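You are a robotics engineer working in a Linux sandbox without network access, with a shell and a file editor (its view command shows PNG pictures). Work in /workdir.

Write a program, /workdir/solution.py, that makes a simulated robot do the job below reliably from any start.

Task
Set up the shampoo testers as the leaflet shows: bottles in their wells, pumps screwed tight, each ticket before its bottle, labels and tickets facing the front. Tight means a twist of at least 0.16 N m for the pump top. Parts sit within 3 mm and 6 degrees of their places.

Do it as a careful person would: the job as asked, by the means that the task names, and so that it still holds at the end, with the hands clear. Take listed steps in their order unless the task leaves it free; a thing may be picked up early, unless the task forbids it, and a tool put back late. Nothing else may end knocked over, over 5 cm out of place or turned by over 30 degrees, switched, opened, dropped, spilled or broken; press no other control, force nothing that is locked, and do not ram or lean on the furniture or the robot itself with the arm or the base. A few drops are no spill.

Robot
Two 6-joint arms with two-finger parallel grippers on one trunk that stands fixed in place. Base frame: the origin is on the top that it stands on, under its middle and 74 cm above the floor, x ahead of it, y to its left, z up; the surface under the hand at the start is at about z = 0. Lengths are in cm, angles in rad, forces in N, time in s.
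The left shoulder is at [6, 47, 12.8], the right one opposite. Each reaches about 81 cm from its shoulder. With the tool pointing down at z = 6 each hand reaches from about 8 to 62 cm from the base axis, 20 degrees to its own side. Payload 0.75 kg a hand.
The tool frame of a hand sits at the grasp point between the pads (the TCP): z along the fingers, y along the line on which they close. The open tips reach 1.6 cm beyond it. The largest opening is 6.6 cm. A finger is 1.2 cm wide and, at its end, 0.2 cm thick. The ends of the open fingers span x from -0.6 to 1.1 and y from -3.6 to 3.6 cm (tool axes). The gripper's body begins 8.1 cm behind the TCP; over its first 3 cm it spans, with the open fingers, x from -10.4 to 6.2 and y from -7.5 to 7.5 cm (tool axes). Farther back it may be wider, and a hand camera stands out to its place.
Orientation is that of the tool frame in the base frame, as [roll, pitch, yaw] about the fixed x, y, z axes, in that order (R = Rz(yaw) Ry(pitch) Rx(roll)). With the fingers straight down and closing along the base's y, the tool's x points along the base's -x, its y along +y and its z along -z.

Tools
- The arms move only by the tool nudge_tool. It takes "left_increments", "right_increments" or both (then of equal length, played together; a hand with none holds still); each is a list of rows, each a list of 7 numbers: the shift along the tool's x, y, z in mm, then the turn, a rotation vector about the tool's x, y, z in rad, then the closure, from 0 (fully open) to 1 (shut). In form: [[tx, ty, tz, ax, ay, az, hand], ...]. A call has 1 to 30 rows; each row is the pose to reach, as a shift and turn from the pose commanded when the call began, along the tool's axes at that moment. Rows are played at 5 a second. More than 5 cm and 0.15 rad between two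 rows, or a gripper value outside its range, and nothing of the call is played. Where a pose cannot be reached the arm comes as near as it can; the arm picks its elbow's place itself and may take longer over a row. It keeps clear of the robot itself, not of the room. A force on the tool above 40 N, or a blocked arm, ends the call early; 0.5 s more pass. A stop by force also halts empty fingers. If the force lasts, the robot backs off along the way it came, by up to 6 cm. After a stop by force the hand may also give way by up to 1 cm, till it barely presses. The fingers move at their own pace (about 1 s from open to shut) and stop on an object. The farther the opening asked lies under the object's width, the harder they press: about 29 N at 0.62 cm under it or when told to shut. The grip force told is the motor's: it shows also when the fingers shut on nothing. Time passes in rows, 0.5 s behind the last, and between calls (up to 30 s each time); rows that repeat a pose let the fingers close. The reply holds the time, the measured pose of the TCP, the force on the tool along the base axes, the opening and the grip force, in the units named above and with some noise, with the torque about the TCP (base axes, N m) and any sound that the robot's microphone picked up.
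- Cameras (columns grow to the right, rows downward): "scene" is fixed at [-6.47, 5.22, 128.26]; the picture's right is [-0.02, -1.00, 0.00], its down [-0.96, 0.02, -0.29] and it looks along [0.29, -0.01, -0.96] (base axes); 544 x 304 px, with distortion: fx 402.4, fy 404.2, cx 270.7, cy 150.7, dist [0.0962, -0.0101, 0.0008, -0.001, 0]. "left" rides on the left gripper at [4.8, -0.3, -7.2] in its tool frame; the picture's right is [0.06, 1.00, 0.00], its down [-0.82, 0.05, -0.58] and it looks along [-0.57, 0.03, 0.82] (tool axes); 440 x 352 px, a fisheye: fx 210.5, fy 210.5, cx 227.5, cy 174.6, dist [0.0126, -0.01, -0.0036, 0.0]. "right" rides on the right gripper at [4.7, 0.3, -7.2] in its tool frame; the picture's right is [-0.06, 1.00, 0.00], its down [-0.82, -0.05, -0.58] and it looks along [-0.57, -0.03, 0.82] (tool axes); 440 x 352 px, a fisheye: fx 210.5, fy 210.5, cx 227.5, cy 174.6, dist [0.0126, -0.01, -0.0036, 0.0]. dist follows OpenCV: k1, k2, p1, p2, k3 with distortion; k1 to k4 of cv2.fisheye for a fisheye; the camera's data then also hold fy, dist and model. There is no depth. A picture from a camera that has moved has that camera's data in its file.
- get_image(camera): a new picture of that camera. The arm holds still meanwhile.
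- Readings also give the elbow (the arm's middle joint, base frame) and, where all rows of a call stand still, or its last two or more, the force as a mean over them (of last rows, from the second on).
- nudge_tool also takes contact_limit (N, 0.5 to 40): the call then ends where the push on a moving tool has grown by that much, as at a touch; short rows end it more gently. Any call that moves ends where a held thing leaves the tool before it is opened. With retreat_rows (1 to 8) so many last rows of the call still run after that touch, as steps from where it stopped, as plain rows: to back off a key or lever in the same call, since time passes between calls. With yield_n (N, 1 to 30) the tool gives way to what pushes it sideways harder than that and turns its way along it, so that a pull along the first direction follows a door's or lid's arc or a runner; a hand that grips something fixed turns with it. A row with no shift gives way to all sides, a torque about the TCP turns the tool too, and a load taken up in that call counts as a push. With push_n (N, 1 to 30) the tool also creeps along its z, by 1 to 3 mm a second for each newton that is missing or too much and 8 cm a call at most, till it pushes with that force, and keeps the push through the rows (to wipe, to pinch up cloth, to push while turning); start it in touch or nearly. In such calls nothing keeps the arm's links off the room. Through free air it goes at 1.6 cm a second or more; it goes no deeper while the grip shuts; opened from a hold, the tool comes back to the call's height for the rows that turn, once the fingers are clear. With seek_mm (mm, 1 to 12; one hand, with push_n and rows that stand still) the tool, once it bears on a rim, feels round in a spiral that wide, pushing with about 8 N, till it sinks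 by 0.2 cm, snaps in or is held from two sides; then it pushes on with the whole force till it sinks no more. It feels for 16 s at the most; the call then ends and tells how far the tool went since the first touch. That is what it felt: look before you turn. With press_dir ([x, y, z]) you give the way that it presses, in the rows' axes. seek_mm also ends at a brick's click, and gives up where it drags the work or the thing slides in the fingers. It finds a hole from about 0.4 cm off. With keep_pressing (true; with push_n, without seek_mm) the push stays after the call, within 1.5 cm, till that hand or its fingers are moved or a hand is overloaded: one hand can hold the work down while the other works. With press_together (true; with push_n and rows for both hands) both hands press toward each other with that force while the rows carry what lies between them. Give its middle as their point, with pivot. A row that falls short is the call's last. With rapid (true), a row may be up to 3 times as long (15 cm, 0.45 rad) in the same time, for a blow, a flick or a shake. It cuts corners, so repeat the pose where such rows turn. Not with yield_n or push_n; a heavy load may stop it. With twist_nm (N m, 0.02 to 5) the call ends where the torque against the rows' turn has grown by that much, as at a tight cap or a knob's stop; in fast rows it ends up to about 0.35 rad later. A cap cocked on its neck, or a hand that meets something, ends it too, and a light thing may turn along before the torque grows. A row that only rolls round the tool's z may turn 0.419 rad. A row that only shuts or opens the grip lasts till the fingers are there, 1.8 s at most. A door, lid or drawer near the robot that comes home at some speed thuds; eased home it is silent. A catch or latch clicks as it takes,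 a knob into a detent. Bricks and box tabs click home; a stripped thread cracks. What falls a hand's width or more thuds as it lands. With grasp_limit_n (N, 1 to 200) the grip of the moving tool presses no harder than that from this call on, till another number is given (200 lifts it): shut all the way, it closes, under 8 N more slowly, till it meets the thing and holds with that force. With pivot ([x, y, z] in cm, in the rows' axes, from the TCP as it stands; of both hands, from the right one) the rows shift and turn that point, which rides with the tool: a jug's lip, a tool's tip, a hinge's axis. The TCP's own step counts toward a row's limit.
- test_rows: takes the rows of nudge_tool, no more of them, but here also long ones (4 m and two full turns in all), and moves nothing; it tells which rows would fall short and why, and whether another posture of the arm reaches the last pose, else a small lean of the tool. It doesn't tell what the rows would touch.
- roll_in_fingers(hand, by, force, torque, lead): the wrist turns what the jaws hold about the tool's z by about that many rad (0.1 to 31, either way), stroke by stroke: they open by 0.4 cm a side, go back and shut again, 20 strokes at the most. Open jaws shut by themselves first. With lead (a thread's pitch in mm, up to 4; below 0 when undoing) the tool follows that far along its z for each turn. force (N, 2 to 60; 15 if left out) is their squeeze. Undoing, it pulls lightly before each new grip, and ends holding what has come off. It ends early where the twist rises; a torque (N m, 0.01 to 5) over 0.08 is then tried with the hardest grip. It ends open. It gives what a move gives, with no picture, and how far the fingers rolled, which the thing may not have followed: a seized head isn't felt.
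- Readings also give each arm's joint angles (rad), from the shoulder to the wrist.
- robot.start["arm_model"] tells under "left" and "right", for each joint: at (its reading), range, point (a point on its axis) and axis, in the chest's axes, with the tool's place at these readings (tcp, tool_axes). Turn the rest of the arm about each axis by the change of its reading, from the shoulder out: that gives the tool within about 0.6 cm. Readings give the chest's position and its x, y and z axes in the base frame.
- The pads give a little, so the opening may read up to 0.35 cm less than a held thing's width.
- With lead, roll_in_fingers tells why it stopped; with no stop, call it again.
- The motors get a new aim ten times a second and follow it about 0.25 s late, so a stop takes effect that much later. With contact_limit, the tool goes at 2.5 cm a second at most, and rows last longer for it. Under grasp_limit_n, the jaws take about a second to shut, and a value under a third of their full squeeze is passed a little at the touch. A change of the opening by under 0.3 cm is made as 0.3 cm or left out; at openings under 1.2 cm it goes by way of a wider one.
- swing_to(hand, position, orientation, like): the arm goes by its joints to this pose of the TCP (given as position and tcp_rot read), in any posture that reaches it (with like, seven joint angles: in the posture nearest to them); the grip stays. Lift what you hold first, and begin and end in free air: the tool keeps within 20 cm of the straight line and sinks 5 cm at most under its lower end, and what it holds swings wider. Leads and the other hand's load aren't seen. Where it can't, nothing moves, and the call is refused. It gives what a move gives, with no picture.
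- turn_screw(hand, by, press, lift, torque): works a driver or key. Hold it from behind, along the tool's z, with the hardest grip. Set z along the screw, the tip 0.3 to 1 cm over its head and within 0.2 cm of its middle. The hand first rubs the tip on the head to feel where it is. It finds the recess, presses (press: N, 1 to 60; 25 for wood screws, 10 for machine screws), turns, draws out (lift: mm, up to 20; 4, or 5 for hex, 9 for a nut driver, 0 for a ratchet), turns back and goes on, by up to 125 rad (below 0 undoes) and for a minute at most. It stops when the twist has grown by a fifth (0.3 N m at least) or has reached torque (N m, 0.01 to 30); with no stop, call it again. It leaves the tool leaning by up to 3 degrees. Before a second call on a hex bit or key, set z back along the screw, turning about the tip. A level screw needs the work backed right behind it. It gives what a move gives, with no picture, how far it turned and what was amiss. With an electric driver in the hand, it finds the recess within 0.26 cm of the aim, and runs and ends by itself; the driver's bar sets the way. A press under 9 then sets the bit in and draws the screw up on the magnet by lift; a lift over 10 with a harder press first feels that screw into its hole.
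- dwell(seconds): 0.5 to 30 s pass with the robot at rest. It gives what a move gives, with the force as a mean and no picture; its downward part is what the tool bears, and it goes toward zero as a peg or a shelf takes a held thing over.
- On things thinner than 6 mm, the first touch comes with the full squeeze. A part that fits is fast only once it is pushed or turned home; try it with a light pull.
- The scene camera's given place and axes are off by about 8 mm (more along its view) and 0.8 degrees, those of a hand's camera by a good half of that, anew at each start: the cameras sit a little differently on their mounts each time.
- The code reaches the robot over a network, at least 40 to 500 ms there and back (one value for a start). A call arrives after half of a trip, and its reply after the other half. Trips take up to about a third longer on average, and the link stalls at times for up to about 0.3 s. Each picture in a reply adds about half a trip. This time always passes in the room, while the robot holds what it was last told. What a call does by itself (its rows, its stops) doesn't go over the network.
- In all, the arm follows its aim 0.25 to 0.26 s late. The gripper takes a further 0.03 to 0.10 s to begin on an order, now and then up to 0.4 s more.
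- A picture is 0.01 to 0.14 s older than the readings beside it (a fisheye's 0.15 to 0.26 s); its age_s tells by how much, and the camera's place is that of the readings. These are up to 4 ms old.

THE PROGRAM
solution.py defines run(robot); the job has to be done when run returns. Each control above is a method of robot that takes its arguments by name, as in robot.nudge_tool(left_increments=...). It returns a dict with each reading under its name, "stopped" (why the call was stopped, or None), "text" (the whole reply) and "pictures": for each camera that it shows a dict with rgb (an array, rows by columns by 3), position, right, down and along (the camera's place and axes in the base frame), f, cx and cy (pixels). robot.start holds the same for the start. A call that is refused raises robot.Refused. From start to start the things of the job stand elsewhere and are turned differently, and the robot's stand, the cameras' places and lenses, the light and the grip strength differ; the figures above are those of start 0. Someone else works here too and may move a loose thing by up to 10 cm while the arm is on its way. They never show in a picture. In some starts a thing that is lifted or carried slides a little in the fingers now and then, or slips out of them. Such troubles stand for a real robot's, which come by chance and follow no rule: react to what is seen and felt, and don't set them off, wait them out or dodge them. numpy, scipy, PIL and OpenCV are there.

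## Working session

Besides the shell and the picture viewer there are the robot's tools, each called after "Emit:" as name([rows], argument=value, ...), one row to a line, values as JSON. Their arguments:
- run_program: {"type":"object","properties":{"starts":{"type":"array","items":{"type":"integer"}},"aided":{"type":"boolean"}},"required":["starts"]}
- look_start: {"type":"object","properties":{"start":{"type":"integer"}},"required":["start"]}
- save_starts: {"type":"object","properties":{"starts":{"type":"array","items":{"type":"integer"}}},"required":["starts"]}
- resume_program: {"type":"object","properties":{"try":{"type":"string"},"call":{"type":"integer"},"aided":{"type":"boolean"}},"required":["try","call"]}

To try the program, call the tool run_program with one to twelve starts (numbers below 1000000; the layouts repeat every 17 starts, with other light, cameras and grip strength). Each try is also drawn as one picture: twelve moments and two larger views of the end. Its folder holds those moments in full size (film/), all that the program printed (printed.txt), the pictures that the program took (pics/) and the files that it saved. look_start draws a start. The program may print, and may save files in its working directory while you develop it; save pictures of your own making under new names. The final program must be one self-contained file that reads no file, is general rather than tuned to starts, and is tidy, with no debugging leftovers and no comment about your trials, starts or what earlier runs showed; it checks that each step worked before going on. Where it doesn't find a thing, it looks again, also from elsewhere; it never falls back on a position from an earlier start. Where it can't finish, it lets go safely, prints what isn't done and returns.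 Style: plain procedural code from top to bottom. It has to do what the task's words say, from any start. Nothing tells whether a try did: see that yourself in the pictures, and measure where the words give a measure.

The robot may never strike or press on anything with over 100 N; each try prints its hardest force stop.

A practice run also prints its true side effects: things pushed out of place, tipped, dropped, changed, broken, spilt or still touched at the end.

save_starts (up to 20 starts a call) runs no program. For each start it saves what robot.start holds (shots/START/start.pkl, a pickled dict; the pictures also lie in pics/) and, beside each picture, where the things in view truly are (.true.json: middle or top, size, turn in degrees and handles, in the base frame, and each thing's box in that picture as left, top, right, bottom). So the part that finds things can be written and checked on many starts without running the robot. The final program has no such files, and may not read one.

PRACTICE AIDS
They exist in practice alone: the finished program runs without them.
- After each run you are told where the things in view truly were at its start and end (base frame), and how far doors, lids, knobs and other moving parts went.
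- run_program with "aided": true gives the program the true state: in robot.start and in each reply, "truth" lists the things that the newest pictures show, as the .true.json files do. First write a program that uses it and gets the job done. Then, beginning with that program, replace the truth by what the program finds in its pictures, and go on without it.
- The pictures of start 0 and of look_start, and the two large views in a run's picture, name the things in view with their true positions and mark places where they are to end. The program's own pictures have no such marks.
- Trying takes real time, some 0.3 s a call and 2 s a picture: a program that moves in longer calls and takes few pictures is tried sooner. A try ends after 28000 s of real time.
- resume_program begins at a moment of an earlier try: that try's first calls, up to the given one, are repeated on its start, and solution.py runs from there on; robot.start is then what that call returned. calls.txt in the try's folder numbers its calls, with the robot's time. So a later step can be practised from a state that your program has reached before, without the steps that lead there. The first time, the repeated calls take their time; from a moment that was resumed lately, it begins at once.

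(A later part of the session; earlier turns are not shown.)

```bash
cd /workdir && cat src/f_room.py src/g_move.py
```

```text
# ---------------------------------------------------------------- free room and paths
# A path is a list of joint vectors. Obstacles are boxes with rounded upright edges.

ROBOT_BOXES = [(shift(*centre), np.array([r, r, height]), r) for centre, r, height in [
    ((0, 0, 0), 4.5, 120), ((0, 0, 0), 5.5, 5), ((6, 47, 0), 11, 2.5), ((6, -47, 0), 11, 2.5),
    ((6, 47, 0), 7, 8), ((6, -47, 0), 7, 8)]]
PARKED = {side: pose(DOWN, (20, -45 * MIRROR[side], 27)) for side in MIRROR}


def room_of(boxes):
    frames, half, rounding = (np.array(column) for column in zip(*boxes))
    half[:, :2] -= rounding[:, None]
    return dict(back=inv(frames)[:, :3], half=half, rounding=rounding)


OWN_BASE = {side: room_of([(shift(*SHOULDER[side][:2]), [8.6, 8.6, 4.6], 8.6)]) for side in MIRROR}


def boxes_of(names):
    return [(place(name) @ local, half, r) for name in names
            for local, half, r in SHAPES[nodes[name]['kind']]['boxes']]


def obstacles(side, but=()):
    """All that this arm could meet, but for the named things and what it holds itself."""
    boxes = ROBOT_BOXES + belief['clutter'] + boxes_of(
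        name for name in things() if name not in but and nodes[name]['parent'] != side)
    other = OTHER[side]
    arm = arm_spheres(other, inverse(other, PARKED[other]), FULL_OPENING)
    return dict(room_of(boxes), arm=arm[-14:])


def gaps(spheres, room):
    """The distance of each sphere from the nearest box."""
    local = room['back'][:, :, :3] @ spheres[:, :3].T + room['back'][:, :, 3:]
    x, y, z = (abs(local) - room['half'][:, :, None]).transpose(1, 0, 2)
    across = (np.hypot(np.maximum(x, 0), np.maximum(y, 0)) + np.minimum(np.maximum(x, y), 0)
              - room['rounding'][:, None])
    distance = (np.hypot(np.maximum(across, 0), np.maximum(z, 0))
                + np.minimum(np.maximum(across, z), 0))
    return distance.min(0) - spheres[:, 3]


FILLINGS = {
    'pump': np.array([[0, 0, z, .2] for z in np.linspace(TUBE_TIP + .2, -2, 8)]
                     + [[0, 0, -1, .46], [0, 0, .9, 1.55], [0, 0, 2.4, 1.15], [0, -2.6, 2.9, .35]]),
    'bottle': np.array([[x, y, z, 1] for x in (-1.16, 1.16) for y in (-1.16, 1.16)
                        for z in (1, 2.7, 4.4, 6, 7.6)] + [[0, 0, 9.4, 1.1]]),
    'ticket': np.array([[x, 0, z, .15] for x in np.linspace(-2.85, 2.85, 7)
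                        for z in np.linspace(.15, 5.05, 6)])}


def family(name):
    return next(word for word in FILLINGS if word in name)


def filling(name, T):
    """Spheres that fill a part in this pose."""
    spheres = FILLINGS[family(name)]
    return np.c_[apply(T, spheres[:, :3]), spheres[:, 3]]


def load_of(side):
    return next((name for name in things() if nodes[name]['parent'] == side), None)


def load_spheres(side):
    """The held thing's spheres in the tool's frame, or None."""
    name = load_of(side)
    return filling(name, nodes[name]['T']) if name else None


def sphere_gap(A, B):
    return (norm(A[:, None, :3] - B[:, :3], axis=2) - A[:, 3:] - B[:, 3]).min()


def clearance(side, q, opening, room, load=None):
    """The least gap round the arm. Fingertips and load may come close to the top."""
    spheres, tips = arm_spheres(side, q, opening), 2 * len(FINGER_SPHERES)
    least = min(gaps(spheres[:-10], OWN_BASE[side]).min() - 4.3,
                sphere_gap(spheres[:-10], spheres[-5:] * [1, 1, 1, 0]) - 6.2)
    spheres = np.delete(spheres, -5, 0)
    spheres[tips:, 3] += 0.4
    low = spheres[:, 2] - spheres[:, 3]
    least = min(least, 5 * low[:tips].min(), low[tips:].min(),
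                sphere_gap(spheres[tips:], room['arm']) - 4)
    if load is not None:
        load = np.c_[apply(forward(side, q), load[:, :3]), load[:, 3]]
        least = min(least, (load[:, 2] - load[:, 3]).min() + 1)
        spheres = np.r_[spheres, load]
    return min(gaps(spheres, room).min(), least)


def within_range(path):
    """No joint gets out of its range, or farther out of it than it begins."""
    return min(joint_room(q) for q in path) >= min(0, joint_room(path[0]) - .01)


def path_is_clear(side, path, opening, room, load, margin):
    """The margin is eased at an end of the path that lies nearer than that to something."""
    if not within_range(path):
        return False
    ends = [clearance(side, path[k], opening, room, load) for k in (0, -1)]
    lowest = min(forward(side, path[k])[2, 3] for k in (0, -1)) - .5
    for k in np.random.default_rng(0).permutation(len(path)):
        need = min(margin, ends[0] - .15 + .12 * k, ends[1] - .15 + .12 * (len(path) - 1 - k))
        if (clearance(side, path[k], opening, room, load) < need
                or forward(side, path[k])[2, 3] < min(lowest, 15)):
            return False
    return True


def joint_line(a, b):
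    return list(np.linspace(a, b, 2 + int(abs((b - a) * [1, 1, .8, .5, .5, .3]).max() / .03)))


def straight(side, A, B):
    distance, angle = apart(A, B)
    return [inverse(side, between(A, B, s))
            for s in np.linspace(0, 1, 2 + int(max(distance / 1.2, angle / .08)))]


def is_smooth(path):
    path = np.array(path)
    return not np.isnan(path).any() and abs(np.diff(path, axis=0)).max() < .5


def level_carry(side, A, B, long_way):
    """A path on which the tool turns about the vertical alone, so that a load stays upright."""
    angle = yaw_of(B @ inv(A))
    angle -= long_way * 2 * np.pi * np.sign(angle)
    end = pose(rz(angle) @ A[:3, :3], B[:3, 3])
    count = 2 + int(max(norm(B[:3, 3] - A[:3, 3]) / 1.5, abs(angle) / .08))
    return [inverse(side, pose(between(end, B, s)[:3, :3] @ end[:3, :3].T @ rz(s * angle) @ A[:3, :3],
                               A[:3, 3] + s * (B[:3, 3] - A[:3, 3])))
            for s in np.linspace(0, 1, count)]


def ways_out(side, q, low_load):
    """Paths that lead away from a posture: up, back and up, or sideways from under something."""
    T = forward(side, q)
    inward = unit((SHOULDER[side] - T[:3, 3]) * [1, 1, 0])
    moves = [(T, height) for height in (4, 9, 15, 21)]
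    if T[2, 2] > -.97:
        moves += [(T @ shift(z=-7), height) for height in (0, 7)]
    if low_load:
        moves += [(shift(*rz(way) @ [7, 0, 1.5]) @ T, 14) for way in rad(np.arange(0, 360, 45))]
    paths = [[q]]
    for corner, height in moves:
        for lean in (0, .3, .7, 1.2):
            path = straight(side, T, corner)[:-1] + straight(
                side, corner, shift(*height * (lean * inward + [0, 0, 1])) @ corner)[1:]
            if is_smooth(path) and within_range(path):
                paths.append(path)
                break
    return paths


def find_path(side, a, b, opening, room, load=None, upright=False):
    """A clear path between two postures, or None."""
    def crossings(p, q):
        if upright:
            return [level_carry(side, forward(side, p), forward(side, q), way) for way in (0, 1)]
        high = np.r_[(p[0] + q[0]) / 2, -.1, 1.45, 0, 1.5, (p[5] + q[5]) / 2]
        higher = np.r_[(p[0] + q[0]) / 2, -.5, 1.6, 0, 1.2, (p[5] + q[5]) / 2]
        return [joint_line(p, q)] + [joint_line(p, via) + joint_line(via, q)[1:]
                                     for via in (high, higher)]

    low_load = load is not None and forward(side, a)[2, 3] < 7
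    pairs = sorted(product(ways_out(side, a, low_load), ways_out(side, b, False)),
                   key=lambda pair: len(pair[0]) + len(pair[1]))
    for margin in (1.5, .75) if load is None else (2.5, 1.5, .75):
        for up, down in pairs:
            for across in crossings(up[-1], down[-1]):
                path = up[:-1] + across + down[-2::-1]
                if is_smooth(path) and path_is_clear(side, path, opening, room, load, margin):
                    return path
    return None


# ---------------------------------------------------------------- moving the arms
# The joints are soft: each command is set off by the expected sag, and by the friction against
# the way in which a joint is driven. Friction and a bias are learnt from where the arm rests.

SAG = np.array([0, 3.2, 2.5, 20, 14, 0]) / 1000
FRICTION = np.array([4, 11, 9, 2.5, 3, 5.5]) / 1000
hands = {}


def begin_hands(start):
    for side in MIRROR:
        hands[side] = dict(command=reading(start, side), closure=0, way=np.zeros(6),
                           bias=np.zeros(6), friction=FRICTION, emptied=False)


def sag(side, q):
    T, axes, points = links(side, q)
    weights = [((points[1] + points[2]) / 2, .8, 2), (.55 * points[2] + .45 * points[3], .75, 4),
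               (points[3] + 7 * T[:3, 2], .75, 6)]
    return SAG * sum(mass * .098 * (np.cross(centre - points, [0, 0, -1]) * axes).sum(1)
                     * (np.arange(6) < joints) for centre, mass, joints in weights)


def command_for(side, q):
    hand = hands[side]
    return forward(side, q - nodes[side + ' arm']['offsets'] - sag(side, q)
                   + hand['friction'] * hand['way'] + hand['bias'])


def note(reply):
    take_readings(reply)
    return reply


def send(robot, side, commands, **options):
    """Plays these commanded poses as rows, with more rows between those that lie far apart."""
    hand, waiting = hands[side], list(commands)
    while waiting:
        back, rows = inv(hand['command']), []
        while waiting and len(rows) < 30:
            distance, angle = apart(hand['command'], waiting[0])
            if distance > 4.8 or angle > .145:
                waiting.insert(0, between(hand['command'], waiting[0], .5))
            else:
                hand['command'] = waiting.pop(0)
                step = pose_step(back @ hand['command'])
                rows.append([*(10 * step[:3]).tolist(), *step[3:].tolist(), hand['closure']])
        reply = note(robot.nudge_tool(**{side + '_increments': rows}, **options))
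        if reply['stopped']:
            hand['emptied'] |= 'left the tool' in reply['stopped']
            get_in_step(robot, side)
            break
    return reply


def timed(side, path, speed):
    """Spreads a path over rows, starting and ending gently. The speed is in cm a row."""
    poses = [forward(side, q) for q in path]
    lengths = [max(distance, 32 * angle, 20 * abs(b - a).max(), 1e-6) for a, b, (distance, angle)
               in zip(path, path[1:], map(apart, poses, poses[1:]))]
    along = np.r_[0, np.cumsum(lengths)]
    count = int(np.ceil(along[-1] / speed)) + (2 if along[-1] > speed / 2 else 0)
    pace = np.minimum(np.minimum(np.arange(count) + 1, count - np.arange(count)), 3) if count > 4 \
        else np.ones(count)
    marks = np.cumsum(pace) / pace.sum() * along[-1]
    return np.array([np.interp(marks, along, column) for column in np.array(path).T]).T


def play(robot, side, path, speed=3, driven=1, **options):
    hand, commands, last = hands[side], [], path[0]
    for q in timed(side, path, speed):
        hand['way'] = driven * np.where(abs(q - last) > 3e-4, np.sign(q - last), hand['way'])
        commands.append(command_for(side, q))
        last = q
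    return send(robot, side, commands + commands[-1:] * 2, **options)


def joints_for(side, T):
    return inverse(side, T @ inv(nodes[side]['T']))


def settle(robot, side, T, tolerance=.12, tries=4):
    """Corrects the pose of a hand in free air. Returns how far off it is left.

    Only the joints that matter are driven; the others rest in the middle of their friction."""
    hand = hands[side]
    for attempt in range(tries + 1):
        now, H = true_joints(side), place(side)
        miss = np.r_[(T - H)[:3, 3], 8 * turn_of(T[:3, :3] @ H[:3, :3].T)]
        if norm(miss) < tolerance or attempt == tries:
            return norm(miss)
        _, axes, points = links(side, now)
        J = np.c_[np.cross(axes, H[:3, 3] - points), 8 * axes].T
        step = np.linalg.solve(J.T @ J + 9 * np.eye(6), J.T @ miss)
        step *= abs(step) * norm(J, axis=0) > .25 * norm(miss)
        hand['way'] = np.sign(step)
        send(robot, side, [command_for(side, now + step)] * 3)
        short = np.clip(now + step - true_joints(side), -.008, .008)
        hand['friction'] = np.clip(hand['friction'] + .35 * short * hand['way'], FRICTION / 2,
                                   2 * FRICTION)
        hand['bias'] = np.clip(hand['bias'] + .35 * short, -.012, .012)


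def get_in_step(robot, side):
    """Makes the commanded pose known again; the hand stays where it is."""
    hand = hands[side]
    hand.update(way=np.zeros(6), bias=np.zeros(6))
    for T in (command_for(side, true_joints(side)), reading(belief['reply'], side)):
        hand['command'] = T
        angles = Rotation.from_matrix(T[:3, :3]).as_euler('xyz')
        try:
            note(robot.swing_to(hand=side, position=T[:3, 3].tolist(), orientation=angles.tolist(),
                                like=list(belief['reply'][side + '_joint angles'])))
            return
        except robot.Refused:
            continue


def relax(robot, side):
    """Takes the strain off a hand that presses on something."""
    play(robot, side, [true_joints(side)] * 2, driven=0)


def set_opening(robot, side, opening, **options):
    hands[side].update(closure=float(np.clip(1 - opening / FULL_OPENING, 0, 1)), emptied=False)
    return send(robot, side, [hands[side]['command']] * 2, **options)


def slide(robot, side, T, speed=1.5):
    """Moves the hand in a straight line, as far as the joints allow."""
    now = true_joints(side)
    path = straight(side, forward(side, now), T @ inv(nodes[side]['T']))[1:]
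    allowed = takewhile(lambda q: joint_room(q) > -.13 and abs(q - now).max() < 2, path)
    play(robot, side, [now, now, *allowed], speed)


def reach(robot, side, T, tolerance):
    """Moves the hand a short way and corrects its pose. Tells whether nothing was in the way."""
    slide(robot, side, T, 1)
    if apart(place(side), T)[0] < 1.3 and settle(robot, side, T, tolerance, 5) < .5:
        return True
    get_in_step(robot, side)
    return False


def go_to(robot, side, T, upright=False, but=(), speed=3):
    """Moves the hand to a pose on a clear path. Tells whether it got there."""
    goal = joints_for(side, T)
    if joint_room(goal) < 0:
        return False
    path = find_path(side, true_joints(side), goal, nodes[side + ' arm']['opening'],
                     obstacles(side, but), load_spheres(side), upright)
    hands[side]['bias'] = np.zeros(6)
    if path is None or play(robot, side, path, speed)['stopped']:
        return False
    if apart(place(side), T)[0] > 1.2:
        get_in_step(robot, side)
    return True


def park(robot, side):
    return (apart(place(side), PARKED[side])[0] < 4
            or go_to(robot, side, PARKED[side], speed=4))


def travel(robot, side, T, **options):
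    """Only one arm is out at a time."""
    return park(robot, OTHER[side]) and go_to(robot, side, T, **options)
```

```bash
cd /workdir && cat src/h_plan.py src/i_find.py
```

```text
# ---------------------------------------------------------------- planning a move of a thing
# A grasp is the tool's pose in the thing's frame. The ease of a step runs from 0 (impossible)
# to 1 (ample room for the arm and its joints).

APPROACH = 5.5
LIFT = {'bottle': 3.6, 'ticket': 2.8, 'pump': 2}
ENTRY = {'bottle': 3.6, 'ticket': 2.5, 'pump': 9.8}


def make_grasp(T, width, opening, cost, final=True):
    return dict(T=T, width=width, opening=opening, cost=cost, final=final)


def pump_roll(T):
    """The turn about a pump's axis that brings its x on top."""
    return np.arctan2(T[2, 1], T[2, 0])


def bottle_grasps():
    return [make_grasp(pose(rz(quarter * np.pi / 2) @ ry(rad(tilt)) @ DOWN, (0, 0, 7.2)), 4.32,
                       opening, (tilt / 60) ** 2 + 6.2 - opening)
            for quarter, tilt, opening in product(range(4), range(-60, 61, 15), (6.2, 5.5))]


def ticket_grasps(T):
    """By the faces at the top edge; a ticket that lies flat is taken by its side edges."""
    out, up = [], np.sign(T[2, 1])
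    for half, tilt, x in product((0, np.pi), (0, -12, 12, -25, 25, -40, 40), (0, -1.6, 1.6)):
        G = pose(rz(half) @ ry(rad(tilt)) @ DOWN, (x, 0, TICKET_TOP - 1.1))
        out.append(make_grasp(G @ shift(z=-1.3), .3, 1.7, (tilt / 45) ** 2 + abs(x) / 4))
    for half, tilt in product((0, np.pi), rad([40, 50, 60])) if abs(T[2, 1]) > .7 else ():
        G = pose(rz(up * np.pi / 2) @ ry(tilt) @ DOWN @ rz(half), (0, -up * .15, 3.6))
        tip = 1.45 + (.25 + .4 * np.cos(tilt)) / np.sin(tilt)
        out.append(make_grasp(G @ shift(z=-tip), 6, FULL_OPENING, 1, False))
    return out


def pump_grasps(T, nozzle_known):
    """By the collar, or by the tube to draw the pump out into the open."""
    def grip(z, tilt, lean, swing, back):
        R = rz(pump_roll(T) + rad(lean)) @ ry(rad(tilt)) @ DOWN @ rz(rad(swing))
        return pose(R, (0, 0, z)) @ shift(z=-back)

    lying, out = abs(T[2, 2]) < .6, []
    leans = ((0, -7, 7, -13, 13) if lying else range(0, 360, 20)) if nozzle_known else ()
    for tilt, lean, swing in product(range(40, 141, 10), leans, (0, 180)):
        askew = lying * abs(lean) / 13
        cost = ((tilt - 65) / 60) ** 2 + .8 * askew + .2 * (swing == 0)
        out.append(make_grasp(grip(.8, tilt, lean, swing, .55 + .45 * askew), 3.1, 4.6 - .5 * askew,
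                              cost, tilt <= 90))
    random = np.random.default_rng(0)
    for k in range(1600):
        z = -1.2 if k % 5 == 0 else random.uniform(-7.4, -2.9)
        tilt, lean, swing = random.normal([90, 0, 0], [25, 22 if lying else 180, 5])
        cost = 1 + ((tilt - 90) / 70) ** 2 + lying * abs(lean) / 60 + abs(swing) / 20 - z / 8
        width = .9 if z > -2 else .4
        out.append(make_grasp(grip(z, tilt, lean, swing + 180 * (k % 2), 1.05), width, width + 1.1,
                              cost, False))
    return out


def grasps_of(name):
    kind, T = nodes[name]['kind'], place(name)
    grasps = (bottle_grasps() if 'bottle' in name else ticket_grasps(T) if 'ticket' in name
              else pump_grasps(T, kind == 'pump'))
    own = room_of(SHAPES[kind]['boxes'])
    return [g for g in grasps if gaps(hand_spheres(g['T'], g['opening']), own).min() > .1]


def ease(side, poses, opening, room, load=None):
    postures, least = [], 1
    for T in poses:
        postures.append(inverse(side, T))
        if joint_room(postures[-1]) <= .04:
            return 0
        least = min(least, (joint_room(postures[-1]) - .03) / .15, (postures[-1][2] - .38) / .35)
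    if abs(np.diff(postures, axis=0)).max(initial=0) > 1.2:
        return 0
    for q in postures:
        least = min(least, clearance(side, q, opening, room, load) - .1)
        if least <= 0:
            return 0
    return least


def ease_at(side, name, grasp, T, height, room):
    """The ease of reaching a thing at T with open fingers and of lifting it this high."""
    at = T @ grasp['T']
    least = ease(side, [at @ shift(z=-back) for back in (0, 1.8, 3.6, APPROACH)], grasp['opening'],
                 room)
    if least:
        least = min(least, ease(side, [shift(z=height * s) @ at for s in (.5, 1)], grasp['width'],
                                room))
        before, after = (gaps(filling(name, shift(z=z) @ T), room).min()
                         for z in (0, height))
        least *= after > min(.1, before - .3)
    return least


def rest_slots():
    return [place('rest') @ shift(k * REST_PITCH, 0, REST_FLOOR) for k in (-1, 0, 1)]


def resting_places(name, room):
    """Poses in which a thing can be put down for a while, the roomier ones first."""
    T = place(name)
    if family(name) == 'ticket':
        taken = [place(other)[:3, 3] for other in things() if 'ticket' in other and other != name]
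        return [S @ pose(rz(half)) for S in rest_slots() for half in (0, np.pi)
                if all(norm(p - S[:3, 3]) > 4 for p in taken)]
    lying = np.eye(4)
    if family(name) == 'pump':
        roll = pump_roll(T)
        nozzle = np.clip(wrap(roll + np.pi / 2), -1.8, 1.8)
        lying = pose(ry(-np.pi / 2) @ rz(np.pi / 2 - nozzle), (0, 0, COLLAR_RADIUS))
    found = []
    for x, y, yaw in product(range(12, 50, 3), range(-36, 40, 3), rad(np.arange(0, 360, 30))):
        X = flat_pose(x, y, yaw) @ lying
        gap = gaps(filling(name, X), room).min()
        if gap > 2.5:
            found.append((norm(X[:2, 3] - T[:2, 3]) / 15 - min(gap, 6) / 2, X))
    return [X for _, X in sorted(found, key=lambda entry: entry[0])]


def can_carry(side, name, grasp, start, end, room):
    load = filling(name, inv(grasp['T']))
    a, b = (inverse(side, T @ grasp['T']) for T in (start, end))
    upright = family(name) == 'bottle' and start[2, 2] > .9
    return find_path(side, a, b, grasp['width'], room, load, upright) is not None


def alike(A, B):
    distance, angle = apart(A, B)
    return distance < 1.5 and angle < .2


def distinct(entries, count):
    """The cheapest of the entries (cost, arm, grasp, ...) whose arms or grasps differ clearly."""
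    kept = []
    for entry in sorted(entries, key=lambda entry: entry[0]):
        if len(kept) < count and not any(entry[1] == other[1] and alike(entry[2]['T'], other[2]['T'])
                                         for other in kept):
            kept.append(entry)
    return kept


def plan_move(name, support, goals):
    """The next move of a part: to one of its goals on the support if possible, else to a rest.

    Returns the arm, the grasp, the next support and the pose on it, or None."""
    T, kind, grasps = place(name), family(name), grasps_of(name)
    goals = [place(support) @ goal for goal in goals]
    rooms = {side: obstacles(side, [name]) for side in MIRROR}

    def effort(side, grasp, X, height):
        value = ease_at(side, name, grasp, X, height, rooms[side])
        failures = sum(side == arm and alike(X @ grasp['T'], tool) for arm, tool in belief['failed'])
        return 2 * (1 - value) ** 2 + failures if value else np.inf

    def cheapest(options, under, height, final):
        for cost, side, grasp, X in sorted(options, key=lambda option: option[0])[:20]:
            if can_carry(side, name, grasp, shift(z=LIFT[kind]) @ T, shift(z=height) @ X, rooms[side]):
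                return dict(cost=cost, side=side, grasp=grasp, start=T, support=under,
                            to=inv(place(under)) @ X, final=final)

    picks, ends, direct, detours = [], [], [], []
    for side, grasp in product(MIRROR, grasps):
        pick = grasp['cost'] + effort(side, grasp, T, LIFT[kind])
        puts = sorted((effort(side, grasp, X, ENTRY[kind]), k)
                      for k, X in enumerate(goals * grasp['final']))
        puts = [(put, goals[k]) for put, k in puts[:3] if put < np.inf]
        ends += [(grasp['cost'] + put, side, grasp) for put, _ in puts[:1]]
        if pick < np.inf:
            picks.append((pick, side, grasp))
            direct += [(pick + put, side, grasp, X) for put, X in puts]
    best = cheapest(direct, support, ENTRY[kind], True)
    if best and best['cost'] < 1.6 or not picks:
        return best
    picks, ends = distinct(picks, 10), distinct(ends, 24)
    for X in resting_places(name, rooms['left']):
        firsts = [(pick + effort(side, grasp, X, LIFT[kind]), side, grasp) for pick, side, grasp in picks]
        firsts = [first for first in firsts if first[0] < np.inf]
        if firsts:
            second = min([5] + [end + effort(side, grasp, X, LIFT[kind]) for end, side, grasp in ends])
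            detours += [(1 + first + second, side, grasp, X) for first, side, grasp in firsts[:2]]
        if sum(detour[0] < picks[0][0] + 4 for detour in detours) >= 40:
            break
    detour = cheapest(detours, 'rest' if kind == 'ticket' else None, LIFT[kind], False)
    return min(filter(None, [best, detour]), key=lambda plan: plan['cost'], default=None)


# ---------------------------------------------------------------- finding things on the top
# The views vote on the colour at each point of a level grid. Where the votes form a thing's
# cross-section, its shape is matched to the pictures.

CELL = 0.5
TINTS = {'fig': .26 * unit(HUES['fig']), 'olive': .28 * unit(HUES['olive']),
         'almond': .48 * unit(HUES['almond']), 'wood': .25 * unit(HUES['almond'])}
TOP_TINT = np.array([-.06, 0, .06])
GRID = np.stack(np.meshgrid(np.arange(-4, 70, CELL), np.arange(-48, 66, CELL), indexing='ij'), -1)


def area_round(point, radius):
    return norm(GRID - point[:2], axis=2) < radius


def ramp(value, low, high):
    return np.clip((value - low) / (high - low), 0, 1).astype(np.float32)


def likeness(view, colour):
    """For each pixel, how much it looks like this colour (0 to 1)."""
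    if colour not in view:
        light = view['image'].mean(2)
        tint = view['image'] / (light[..., None] + .08)
        tint -= tint.mean(2, keepdims=True)
        if colour == 'dark':
            view[colour] = ramp(light, .75, .55) * ramp(norm(tint, axis=2), .3, .15)
        elif colour == 'white':
            view[colour] = (ramp(tint[..., 0] - tint[..., 2], .03, .1) * ramp(light, .5, .8)
                            * ramp(norm(tint, axis=2), .3, .2))
        elif colour == 'odd':
            view[colour] = np.maximum(ramp(abs(light - .95), .35, .5), ramp(norm(tint, axis=2), .05, .09))
        else:
            along = (tint + TOP_TINT) @ unit(TINTS[colour])
            view[colour] = (ramp(along / norm(TINTS[colour]), .4, .9)
                            * ramp(along / (norm(tint + TOP_TINT, axis=2) + 1e-6), .72, .87))
    return view[colour]


def unexplained(view, known):
    """Marks the free pixels that show none of the known things."""
    mask = view['mask'].copy()
    for kind, T in known:
        for local, half, _ in SHAPES[kind]['boxes']:
            points = np.stack(np.meshgrid(*[np.linspace(-h, h, 2 + int(h)) for h in half]), -1)
            X = apply(inv(view['pose']) @ T @ local, points.reshape(-1, 3))
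            X = X[X[:, 2] > .2 * norm(X, axis=1)]
            if len(X):
                cv2.fillConvexPoly(mask, cv2.convexHull(project(view, X).astype(np.int32)), 0)
    return cv2.erode(mask, np.ones((3, 3), np.uint8))


def votes(views, masks, colour, height):
    """The mean likeness over the grid at this height, with more weight on the nearer views."""
    points, total, weights = np.dstack([GRID, np.full(GRID.shape[:2], height)]), 0, .05
    for view, mask in zip(views, masks):
        uv = pixels(view, points)
        weight = (sample(mask, uv, cv2.INTER_NEAREST)
                  * view['f'] / 6 / np.maximum(norm(points - view['pose'][:3, 3], axis=-1), 25))
        total, weights = total + weight * sample(likeness(view, colour), uv), weights + weight
    return (total / weights).astype(np.float32)


def peaks(scores, poses, shifts, count):
    """The best distinct poses. The scores are indexed by pose and by the two axes of shifts."""
    found = []
    similar = np.array([[apart(A, B)[1] < .6 for A in poses] for B in poses])
    while len(found) < count and scores.max() > 0:
        k, i, j = np.unravel_index(scores.argmax(), scores.shape)
        found.append(shift(*shifts[i, j]) @ poses[k])
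        scores[similar[k]] *= norm(shifts - shifts[i, j], axis=2) > 3.5
    return found


def by_colour(views, kind, colour, poses, heights, count, allowed=True, known=()):
    """The likeliest places of a thing on the grid, tried in each of the poses."""
    reach = CELL * np.ceil(norm(SHAPES[kind]['point'], axis=1).max() / CELL + 4)
    offsets = np.arange(-reach, reach + CELL / 2, CELL)
    patch = np.stack(np.meshgrid(offsets, offsets, indexing='ij'), -1).reshape(-1, 2)
    masks = [unexplained(view, known) for view in views]
    layers, scores = [votes(views, masks, colour, z) for z in heights], []
    for T in poses:
        room = room_of([(T @ local, half, r) for local, half, r in SHAPES[kind]['boxes']])
        gap = np.array([gaps(np.c_[patch, np.tile([z, 0], (len(patch), 1))], room) for z in heights])
        inside, round_it = ramp(gap, .3, -.1), (gap > .6) & (gap < 1.9)
        kernels = inside / inside.sum() - round_it / round_it.sum()
        scores.append(sum(cv2.filter2D(layer, -1, kernel.reshape(len(offsets), -1),
                                       borderType=cv2.BORDER_CONSTANT)
                          for layer, kernel in zip(layers, kernels)))
    return peaks(np.array(scores) * allowed - .12, poses, GRID, count)


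def blobs(views, colour, size, count, allowed, known):
    """The likeliest middles, at any height, of a patch of this colour and size."""
    masks, heights = [unexplained(view, known) for view in views], np.arange(.3, 15, .7)
    room, scores = room_of(boxes_of(things())), []
    for z in heights:
        points = np.c_[GRID.reshape(-1, 2), np.tile([z, 0], (GRID[..., 0].size, 1))]
        free = (gaps(points, room) > .2).reshape(GRID.shape[:2])
        scores.append(cv2.GaussianBlur(votes(views, masks, colour, z), (0, 0), size / 3 / CELL)
                      * free * allowed)
    scores, found = np.array(scores), []
    while len(found) < count and scores.max() > .25:
        k, i, j = np.unravel_index(scores.argmax(), scores.shape)
        found.append(np.r_[GRID[i, j], heights[k]])
        scores[abs(heights - heights[k]) < size] *= ~area_round(found[-1], size)
    return found


def by_edges(views, kind, poses, reach, count, step=CELL):
    """The likeliest places of a thing within reach (along x and y) of any of the poses."""
    shifts = np.stack(np.meshgrid(*[np.arange(-r, r + .1, step) for r in reach], indexing='ij'), -1)
    moves = np.c_[shifts.reshape(-1, 2), np.zeros(shifts[..., 0].size)]
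    scores = [edge_scores(views, kind, T, (), np.c_[moves @ T[:3, :3], 0 * moves]) for T in poses]
    return peaks(np.reshape(scores, (len(poses), *shifts.shape[:2])), poses, shifts, count)


def turned(T, step_deg, span_deg=360):
    return [pose(rz(yaw)) @ T for yaw in rad(np.arange(0, span_deg, step_deg))]


def shown(view, kind, T, others=()):
    """How much of a thing's edges a view should show."""
    i = visible_edges(view, kind, T, others)
    return edge_geometry(view, kind, T, i)[2].sum() if len(i) else 0


def face_colour(views, colour, T, points, others):
    """The mean likeness at points on a face that looks along -y, and how well it was seen."""
    points, total, weights = apply(T, points), 0, 0
    for view in views:
        eye, uv = view['pose'][:3, 3], pixels(view, points)
        weight = (ramp(unit(points - eye) @ T[:3, 1], .2, .55) * view['f'] / 6
                  / norm(points - eye, axis=1) * sample(view['mask'], uv, cv2.INTER_NEAREST))
        for other in others:
            weight *= ~blocked(eye, points, *other)
        total += (weight * sample(likeness(view, colour), uv)).mean()
        weights += weight.mean()
    return total / (weights + 1e-6), weights


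def patch_of(x, y, z):
    """Points that cover a range of x and of z."""
    return np.array([[a, y, b] for a in np.linspace(*x, 5) for b in np.linspace(*z, 5)])
```

```bash
cd /workdir && cat src/j_things.py src/k_look.py
```

```text
# ---------------------------------------------------------------- the things of the job

LEVEL = np.eye(4)
LYING_PUMP = pose(ry(np.pi / 2), (0, 0, COLLAR_RADIUS))
LYING_BOTTLE = pose(ry(np.pi / 2), (0, 0, 2.21))
LYING_TICKET = pose(rx(np.pi / 2), (0, 0, .15))
LEAFLET_BOTTLES = [(-3.1, 21.7), (.3, 21), (3.7, 20.2)]
PUMPS = ['pump 1', 'pump 2', 'pump 3']
WORK_AREA = (GRID[..., 0] > 2) & (GRID[..., 0] < 64) & (GRID[..., 1] < 54)


def is_known(name):
    return name in nodes and nodes[name]['kind'] is not None


def learn_from(views, name):
    """Tracks a thing through earlier views, the fullest first, to refine it and the cameras."""
    now, kind, good = belief['reply'], nodes[name]['kind'], 0
    for view in sorted(views, key=lambda v: -shown(v, kind, place(name))):
        take_readings(view['reply'])
        good += track(view, name, .6)['good']
    for view in views:
        take_readings(view['reply'])
        view['pose'] = place(view['camera'] + ' camera')
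    take_readings(now)
    return good


def best_fit(views, kind, guesses, covariance_of):
    fits = [match(views, kind, T, covariance_of(T), surroundings()) for T in guesses]
    return max((fit for fit in fits if fit['amount'] > 15), key=lambda fit: fit['quality'],
               default=dict(quality=0))


def find_stand(views):
    """The stand comes first: it tells how the cameras really sit."""
    for T in by_colour(views, 'stand', 'dark', turned(LEVEL, 5, 180), [STAND_TOP - .1], 1,
                       GRID[..., 0] > 14):
        fullest, scores = sorted(views, key=lambda view: -shown(view, 'stand', T))[:4], []
        for X in turned(LEVEL, 180):
            add_node('stand', T @ X, loose_on_top(T, 2, 4), None, 'stand')
            scores.append(np.mean([
                match([view], 'stand', T @ X, uncertainty('stand', view['camera'] + ' camera'))['quality']
                for view in fullest]))
        add_node('stand', T @ pose(rz(np.pi * np.argmax(scores))), loose_on_top(T, 2, 4), None, 'stand')
        if max(scores) < .65 or learn_from(views, 'stand') < 2:
            forget('stand')


def find_fixture(views, name, area=WORK_AREA):
    if name == 'leaflet':
        guesses = by_edges(views, name, [flat_pose(60, 8, rad(yaw)) for yaw in range(-110, -69, 4)],
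                           (14, 30), 4, 1)
    else:
        colour, heights = {'rest': ('wood', [1, 2]), 'holder': ('white', [.3, 9.6])}[name]
        guesses = by_colour(views, name, colour, turned(LEVEL, 5, 180), heights, 3, area)
    fit = best_fit(views, name, guesses, lambda T: loose_on_top(T, 1, 4))
    if fit['quality'] > .37:
        add_node(name, fit['T'], loose_on_top(fit['T'], .3, 1), None, name)


def read_leaflet(views):
    """The hues from left to right, as seen from the stand's front; None if they are unclear."""
    face = place('leaflet') @ LEAFLET_FACE @ inv(front_face(0))
    seen = [{hue: face_colour(views, hue, face, patch_of((x - .5, x + .8), 0, (z - 1, z + 1.4)), ())[0]
             for hue in HUES} for x, z in LEAFLET_BOTTLES]
    scores = {order: sum(colours[hue] for colours, hue in zip(seen, order))
              for order in permutations(HUES)}
    first, second = sorted(scores, key=scores.get, reverse=True)[:2]
    belief['lf'] = scores[first], scores[second]
    if scores[first] > .5 and scores[first] > scores[second] + .15:
        return first


def find_bottle(views, hue, area=WORK_AREA):
    body = hue + ' body'
    guesses = (by_colour(views, body, hue, turned(LEVEL, 15, 90), [2, 5, 8], 2, area)
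               + by_colour(views, body, hue, turned(LYING_BOTTLE, 10), [1, 3], 2, area))
    fit = best_fit(views, body, guesses, lambda T: loose_on_top(T, .8, 12))
    if fit['quality'] > .5:
        add_node(hue + ' bottle', fit['T'], loose_on_top(fit['T'], .25, 3), None, body)


def find_ticket(views, hue):
    card, face = hue + ' card', patch_of((-2.7, 2.7), -.16, (2.1, 4.9))
    colours = [max(face_colour(views, hue, T @ X, face, surroundings())[0] for X in turned(LEVEL, 180))
               for T in rest_slots()]
    belief['tc'] = colours
    fit = best_fit(views, card, [rest_slots()[np.argmax(colours)]],
                   lambda T: spread((.3, .2, .1), (5, .5, 2)))
    if fit['quality'] > .4:
        add_node(hue + ' ticket', inv(place('rest')) @ fit['T'],
                 spread((.2, .1, .05), (3, .5, 1.5)), 'rest', card)


def find_pumps(views, names, area=WORK_AREA):
    """Pumps are white: on the top they show by their colour, on the holder by their edges."""
    guesses = by_colour(views, 'pump axis', 'white', turned(LYING_PUMP, 10), [1.5], 9 * len(names),
                        area, surroundings())
    if is_known('holder'):
        H = place('holder')
        guesses += by_edges(views, 'pump axis', [shift(*H[:2, 3], .4) @ T for T in turned(LYING_PUMP, 15)],
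                            abs(H[:2, :2]) @ [5, 12], 8)
    fits = [match(views, 'pump axis', T, spread(.5, (7, 7, FIXED)), surroundings()) for T in guesses]
    names = list(names)
    for fit in sorted(fits, key=lambda fit: -fit['quality'] * min(fit['amount'] / 100, 1)):
        collar = apply(fit['T'], [0, 0, .9])
        free = gaps(np.array([[*collar, 0]]), room_of(boxes_of(things()))).min() > 1
        if names and free and fit['quality'] > .45 and 1 < collar[2] < 4:
            add_node(names.pop(0), fit['T'], spread(.3, (3, 3, FIXED)), None, 'pump axis')
            belief.setdefault('pq', []).append(fit['quality'])


def find_fallen(views, name, area):
    """Searches for a part in any pose and at any height, wherever its colour shows."""
    hue, part = name.split()[0], family(name)
    kind, colour, size, bulk = {'bottle': (hue + ' body', hue, 4.5, 4.5),
                                'ticket': (hue + ' card', hue, 4, 2.6),
                                'pump': ('pump axis', 'white', 3, 1.4)}[part]
    similar = {'pump': ('pump', 'holder'), 'almond': ('almond', 'rest')}.get(hue, (hue,))
    known = [thing for thing in surroundings() if thing[0].split()[0] in (*similar, 'leaflet')]
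    room = room_of(boxes_of(things()) + [(shift(z=-50), np.array([99., 99, 50]), 0)])
    tilted = [pose(rx(rad(tilt)) @ ry(rad(roll))) @ shift(z=-bulk) for tilt, roll in
              (product((0, 30, 60, 90), (0, 90)) if part == 'ticket' else product(range(0, 181, 30), [0]))]
    A = adjoint(shift(z=bulk))
    wide, fits = A @ spread(.7, 11) @ A.T, []
    for middle in blobs(views, colour, size, 3, area, known):
        guesses = [shift(*middle) @ T for X in tilted for T in turned(X, 30)]
        guesses = [T for T in guesses if gaps(filling(name, T), room).min() > -2.5]
        near = sorted(views, key=lambda view: -sum(shown(view, kind, T) for T in guesses[::9]))[:4]
        fits += [match(near, kind, T, wide, surroundings()) for T in guesses]
    fits = [match(views, kind, fit['T'], spread(.2, 3), surroundings())
            for fit in sorted(fits, key=lambda fit: -fit['merit'])[:6] if fit['merit'] > 0]
    fit = max(fits, key=lambda fit: fit['merit'], default=dict(quality=0))
    belief['ff'] = fit['quality']
    if fit['quality'] > .45:
        add_node(name, fit['T'], spread(.25, 3), None, kind)


def turn_node(name, angle, kind):
    """Turns a thing's own frame about its z, once its front is known."""
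    node, F = nodes[name], np.eye(len(belief['P']))
    F[node['slot'], node['slot']] = adjoint(pose(rz(-angle)))
    belief['P'] = F @ belief['P'] @ F.T
    node.update(T=node['T'] @ pose(rz(angle)), kind=kind)


def find_label(views, name):
    """The label is on the side that least shows the thing's hue. Tells whether that is clear."""
    hue, plain = name.split()[0], []
    sides, label = ((4, patch_of((-1, 1), -2.22, (4.6, 7.8))) if 'bottle' in name
                    else (2, patch_of((-2, 2), -.16, (2.8, 4.2))))
    for X in turned(LEVEL, 360 / sides):
        colour, weight = face_colour(views, hue, place(name) @ X, label, surroundings([name]))
        plain.append((colour * weight + .06) / (weight + .15))
    first, second = sorted(plain)[:2]
    belief['plain'] = plain
    if second - first > .27 and first < .42:
        turn_node(name, np.argmin(plain) * 2 * np.pi / sides, name)
        return True
    return False


def find_nozzle(views, name):
    """Tries the pump's nozzle all round its axis. Tells whether one way fits clearly best."""
    rolls, T = rad(np.arange(0, 360, 15)), place(name)
    fits = [match(views, 'nozzle', T @ pose(rz(roll)), spread(.06, (.5, .5, 6)),
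                  surroundings([name]) + [('pump axis', T)]) for roll in rolls]
    scores = np.array([fit['quality'] * fit['amount'] / (fit['amount'] + 8) for fit in fits])
    best = scores.argmax()
    belief['nz'] = (scores[best], scores[abs(wrap(rolls - rolls[best])) > .7].max())
    if scores[best] > max(.45, .1 + scores[abs(wrap(rolls - rolls[best])) > .7].max()):
        turn_node(name, yaw_of(inv(T) @ fits[best]['T']), 'pump')
        loosen(name, spread(FIXED, (FIXED, FIXED, 6)))
        return True
    return False


def map_clutter(views):
    """Whatever else stands on the top counts as a box as high as a bottle."""
    known = surroundings()
    odd = votes(views, [unexplained(view, known) for view in views], 'odd', 1) > .6
    cells = np.c_[GRID.reshape(-1, 2), np.tile([1.5, 0], (odd.size, 1))]
    odd &= (gaps(cells, room_of(boxes_of(things()) + ROBOT_BOXES)) > 3).reshape(odd.shape)
    odd &= (GRID[..., 0] > 4) & ~area_round(SHOULDER['left'], 19) & ~area_round(SHOULDER['right'], 19)
    odd = cv2.morphologyEx(np.uint8(odd), cv2.MORPH_OPEN, np.ones((5, 5), np.uint8))
    belief['clutter'] = []
    for outline in cv2.findContours(odd, cv2.RETR_EXTERNAL, cv2.CHAIN_APPROX_NONE)[0]:
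        corners = GRID[outline[:, 0, 1], outline[:, 0, 0]]
        low, high = corners.min(0), corners.max(0)
        belief['clutter'].append((shift(*(low + high) / 2), np.r_[(high - low) / 2 + .5, 11.5], 0))


# ---------------------------------------------------------------- looking about

SURVEY = {'left': [(18, 38), (16, 12), (34, 6), (50, 16), (46, 36), (33, 24)],
          'right': [(14, -26), (16, -4), (36, 4), (50, -4), (50, -27), (32, -20)]}
SURVEY_ROLLS = [-2.2, -.6, 1.2, 2.4, .4, -1.4]
IN_HAND_SLACK = spread((.6, .12, .8), (2.5, 9, 2.5))
FIXTURES = ['stand', 'rest', 'holder', 'leaflet']
COLOURED = [hue + part for part in (' bottle', ' ticket') for hue in HUES]


def unseen_room(height):
    """Boxes that keep the arms above whatever has not been found yet."""
    return [(shift(60), np.array([42., 120, height]), 0), (shift(30), np.array([60., 34, height]), 0),
            (shift(80), np.array([28., 120, 28]), 0)]


def snapshot(robot, camera):
    note(robot.dwell(seconds=.5))
    return make_view(robot.get_image(camera=camera)['pictures'][camera], camera)


def slack_of(name):
    """How far a thing may have moved unnoticed."""
    parent = nodes[name]['parent']
    if parent in MIRROR:
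        A = adjoint(inv(nodes[name]['T']))
        return A @ IN_HAND_SLACK @ A.T
    if parent:
        return spread(.2, 5)
    return loose_on_top(name, 1.2, 12) + (spread(.2, (4, 4, 25)) if 'pump' in name else 0)


def look(robot, side, names, least=.5):
    """Takes a picture, learns from the stand and these things, and tells which of them showed."""
    view = snapshot(robot, side)
    if 'stand' not in names and shown(view, 'stand', place('stand')) > 60:
        track(view, 'stand', .65)
    view['found'] = [name for name in names if track(view, name, least, slack_of(name))['good']]
    return view


def viewpoints(side, target, distance, flattest, count=500):
    """Free poses of the hand from which its camera has the target in view."""
    random, found = belief['random'], []
    room, load, mount = obstacles(side), load_spheres(side), nodes[side + ' camera']['T'][:3, 3]
    for _ in range(count):
        slant = rad(flattest) * np.sqrt(random.uniform())
        R = (rz(random.uniform(-np.pi, np.pi)) @ ry(np.pi - slant)
             @ rz(random.uniform(-np.pi, np.pi)) @ ry(rad(14)))
        T = pose(R, target - R @ (mount + distance * np.array([-.24, 0, .97])))
        q = inverse(side, T)
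        if (joint_room(q) > .1 and abs(q[3]) < 1.4
                and clearance(side, q, FULL_OPENING, room, load) > 2.5):
            found.append(T)
    return found


def survey(robot):
    """Views of the whole top, from high above and with the wrists turned in many ways."""
    views = []
    for side in MIRROR:
        for (x, y), roll in zip(SURVEY[side], SURVEY_ROLLS):
            poses = sorted(viewpoints(side, np.array([x, y, 0]), 34, 40), key=lambda T: (
                abs(inverse(side, T)[[3, 5]] - [0, roll]) @ [.5, 1]))
            if any(travel(robot, side, T, speed=4) for T in poses[:4]):
                views.append(snapshot(robot, side))
        park(robot, side)
    return views + [snapshot(robot, 'scene')]


def look_from_elsewhere(robot, target, earlier, names=(), distance=21):
    """A view of the target from a side that the earlier views have not covered, or None."""
    covered = [unit(view['pose'][:3, 3] - target) for view in earlier
               if norm(view['pose'][:3, 3] - target) < 1.7 * distance
               and sample(view['mask'], pixels(view, target[None]), cv2.INTER_NEAREST)[0]]
    others = [(kind, T) for kind, T in surroundings(names)]
    options = []
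    for side in MIRROR:
        far_off = apart(place(side), PARKED[side])[0] < 4
        for T in viewpoints(side, target, distance, 55):
            eye = (T @ nodes[side + ' camera']['T'])[:3, 3]
            novelty = min([norm(unit(eye - target) - way) for way in covered] + [.8])
            hidden = any(blocked(eye, target[None], *other)[0] for other in others)
            effort = .02 * norm(inverse(side, T) - true_joints(side)) + .15 * far_off
            options.append((effort - novelty + hidden, side, T))
    for _, side, T in sorted(options, key=lambda option: option[0])[:8]:
        if travel(robot, side, T, speed=4):
            return look(robot, side, names)


def views_round(robot, target, count, distance):
    views = []
    for _ in range(count):
        views += filter(None, [look_from_elsewhere(robot, target, views, distance=distance)])
    return views


def views_under_holder(robot):
    return [view for y in (-5, 5) if is_known('holder')
            for view in views_round(robot, apply(place('holder'), [0, y, 2]), 2, 28)]


def look_closely(robot, name, views):
    """Adds a new view of a part to the views. Tells whether the part showed in it."""
    middle = apply(place(name), [0, 0, {'bottle': 6, 'ticket': 3.5, 'pump': 1}[family(name)]])
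    view = look_from_elsewhere(robot, middle, views, [name])
    views += filter(None, [view])
    return bool(view and view['found'])


def study(robot, name, views):
    """Looks at a part from new sides until its front is known. Tells whether it is really there.

    A pump may keep its nozzle hidden."""
    seen, missed, is_pump = 0, 0, 'pump' in name
    while seen < (4 if is_pump else 7) and missed < 3:
        found = look_closely(robot, name, views)
        seen, missed = seen + found, missed + (not found)
        if (seen >= 2 and find_nozzle(views, name)) if is_pump else (seen and find_label(views, name)):
            return True
    if is_pump and seen > missed:
        turn_node(name, pump_roll(place(name)) + np.pi / 2, 'pump axis')
    return is_pump and seen > missed


def find(views, name, area=WORK_AREA):
    """Searches for a thing in the poses that it usually has. Tells whether it is known now."""
    if name == 'stand':
        find_stand(views)
    elif name in FIXTURES:
        find_fixture(views, name, area)
    elif 'bottle' in name:
        find_bottle(views, name.split()[0], area)
    elif 'ticket' in name and is_known('rest'):
        find_ticket(views, name.split()[0])
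    elif 'pump' in name:
        find_pumps(views, [name] + [pump for pump in PUMPS if pump not in nodes and pump != name], area)
    return is_known(name)


def confirm(robot, name, views, finders, area=WORK_AREA):
    """Tries the finders in turn, until the part is seen from close by where one of them has it."""
    for finder in finders:
        if not is_known(name):
            finder(views, name, area)
        if is_known(name) and study(robot, name, views):
            return True
        forget(name)
    return False


def explore(robot):
    """Finds all the things and reads the leaflet. Returns the hues from left to right, or None."""
    views, order = [], None
    for _ in range(3):
        fresh = survey(robot)
        views += fresh
        if is_known('stand'):
            learn_from(fresh, 'stand')
        if is_known('stand') or find(views, 'stand'):
            missing = [name for name in FIXTURES + COLOURED if not (is_known(name) or find(views, name))]
            order = is_known('leaflet') and read_leaflet(views)
            if order and not missing:
                break
    if not order:
        return None
    views += views_under_holder(robot)
    find(views, PUMPS[0])
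    map_clutter(views)
    for name in COLOURED + PUMPS:
        confirm(robot, name, views, [find, find])
    return order


def lose(name):
    """Gives up the belief in a part's pose; only the place round which to search is kept."""
    nodes[name].update(last=place(name)[:3, 3] * [1, 1, 0] + [0, 0, 3], kind=None)


def recheck_fixtures(views):
    """Searches anew for any of the larger things that the views do not show in its place."""
    for name in filter(is_known, FIXTURES[:3]):
        T = place(name)
        fit = match(views, name, T, spread(.15, .5), surroundings([name]))
        if fit['amount'] > 150 and fit['quality'] < (.2 if name == 'holder' else .4):
            forget(name)
            if not find(views, name):
                add_node(name, T, loose_on_top(T, .5, 2), None, name)
            elif name != 'stand' and apart(T, place(name))[1] > np.pi / 2:
                turn_node(name, np.pi, name)


def note_support(name):
    """Notes what a newly found part stands in, if anything."""
    T = place(name)
    supports = [hue + ' bottle' for hue in HUES] if 'pump' in name else ['stand', 'rest']
    for support in filter(is_known, supports):
        if T[2, 2] > .95 and gaps(np.array([[*T[:3, 3], 0]]), room_of(boxes_of([support])))[0] < .5:
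            attach(name, support, spread(.05, .5))


def locate(robot, name):
    """Makes sure that a part's pose is known, searching for it anew if it was lost."""
    if is_known(name):
        return True
    clutter, last = belief['clutter'], nodes.get(name, {}).get('last')
    for attempt in range(3):
        belief['clutter'] = clutter + unseen_room(14.5)[:2]
        if last is None or attempt:
            views, area = survey(robot), WORK_AREA
            learn_from(views, 'stand')
            views += views_under_holder(robot) if 'pump' in name else []
        else:
            views, area = views_round(robot, last, 5, 31), WORK_AREA & area_round(last, 20)
        belief['clutter'] = clutter
        recheck_fixtures(views)
        if views and confirm(robot, name, views, [find_fallen, find], area):
            note_support(name)
            belief['clutter'] = [box for box in clutter if norm((box[0] - place(name))[:2, 3]) > 4]
            return True
    return False
```

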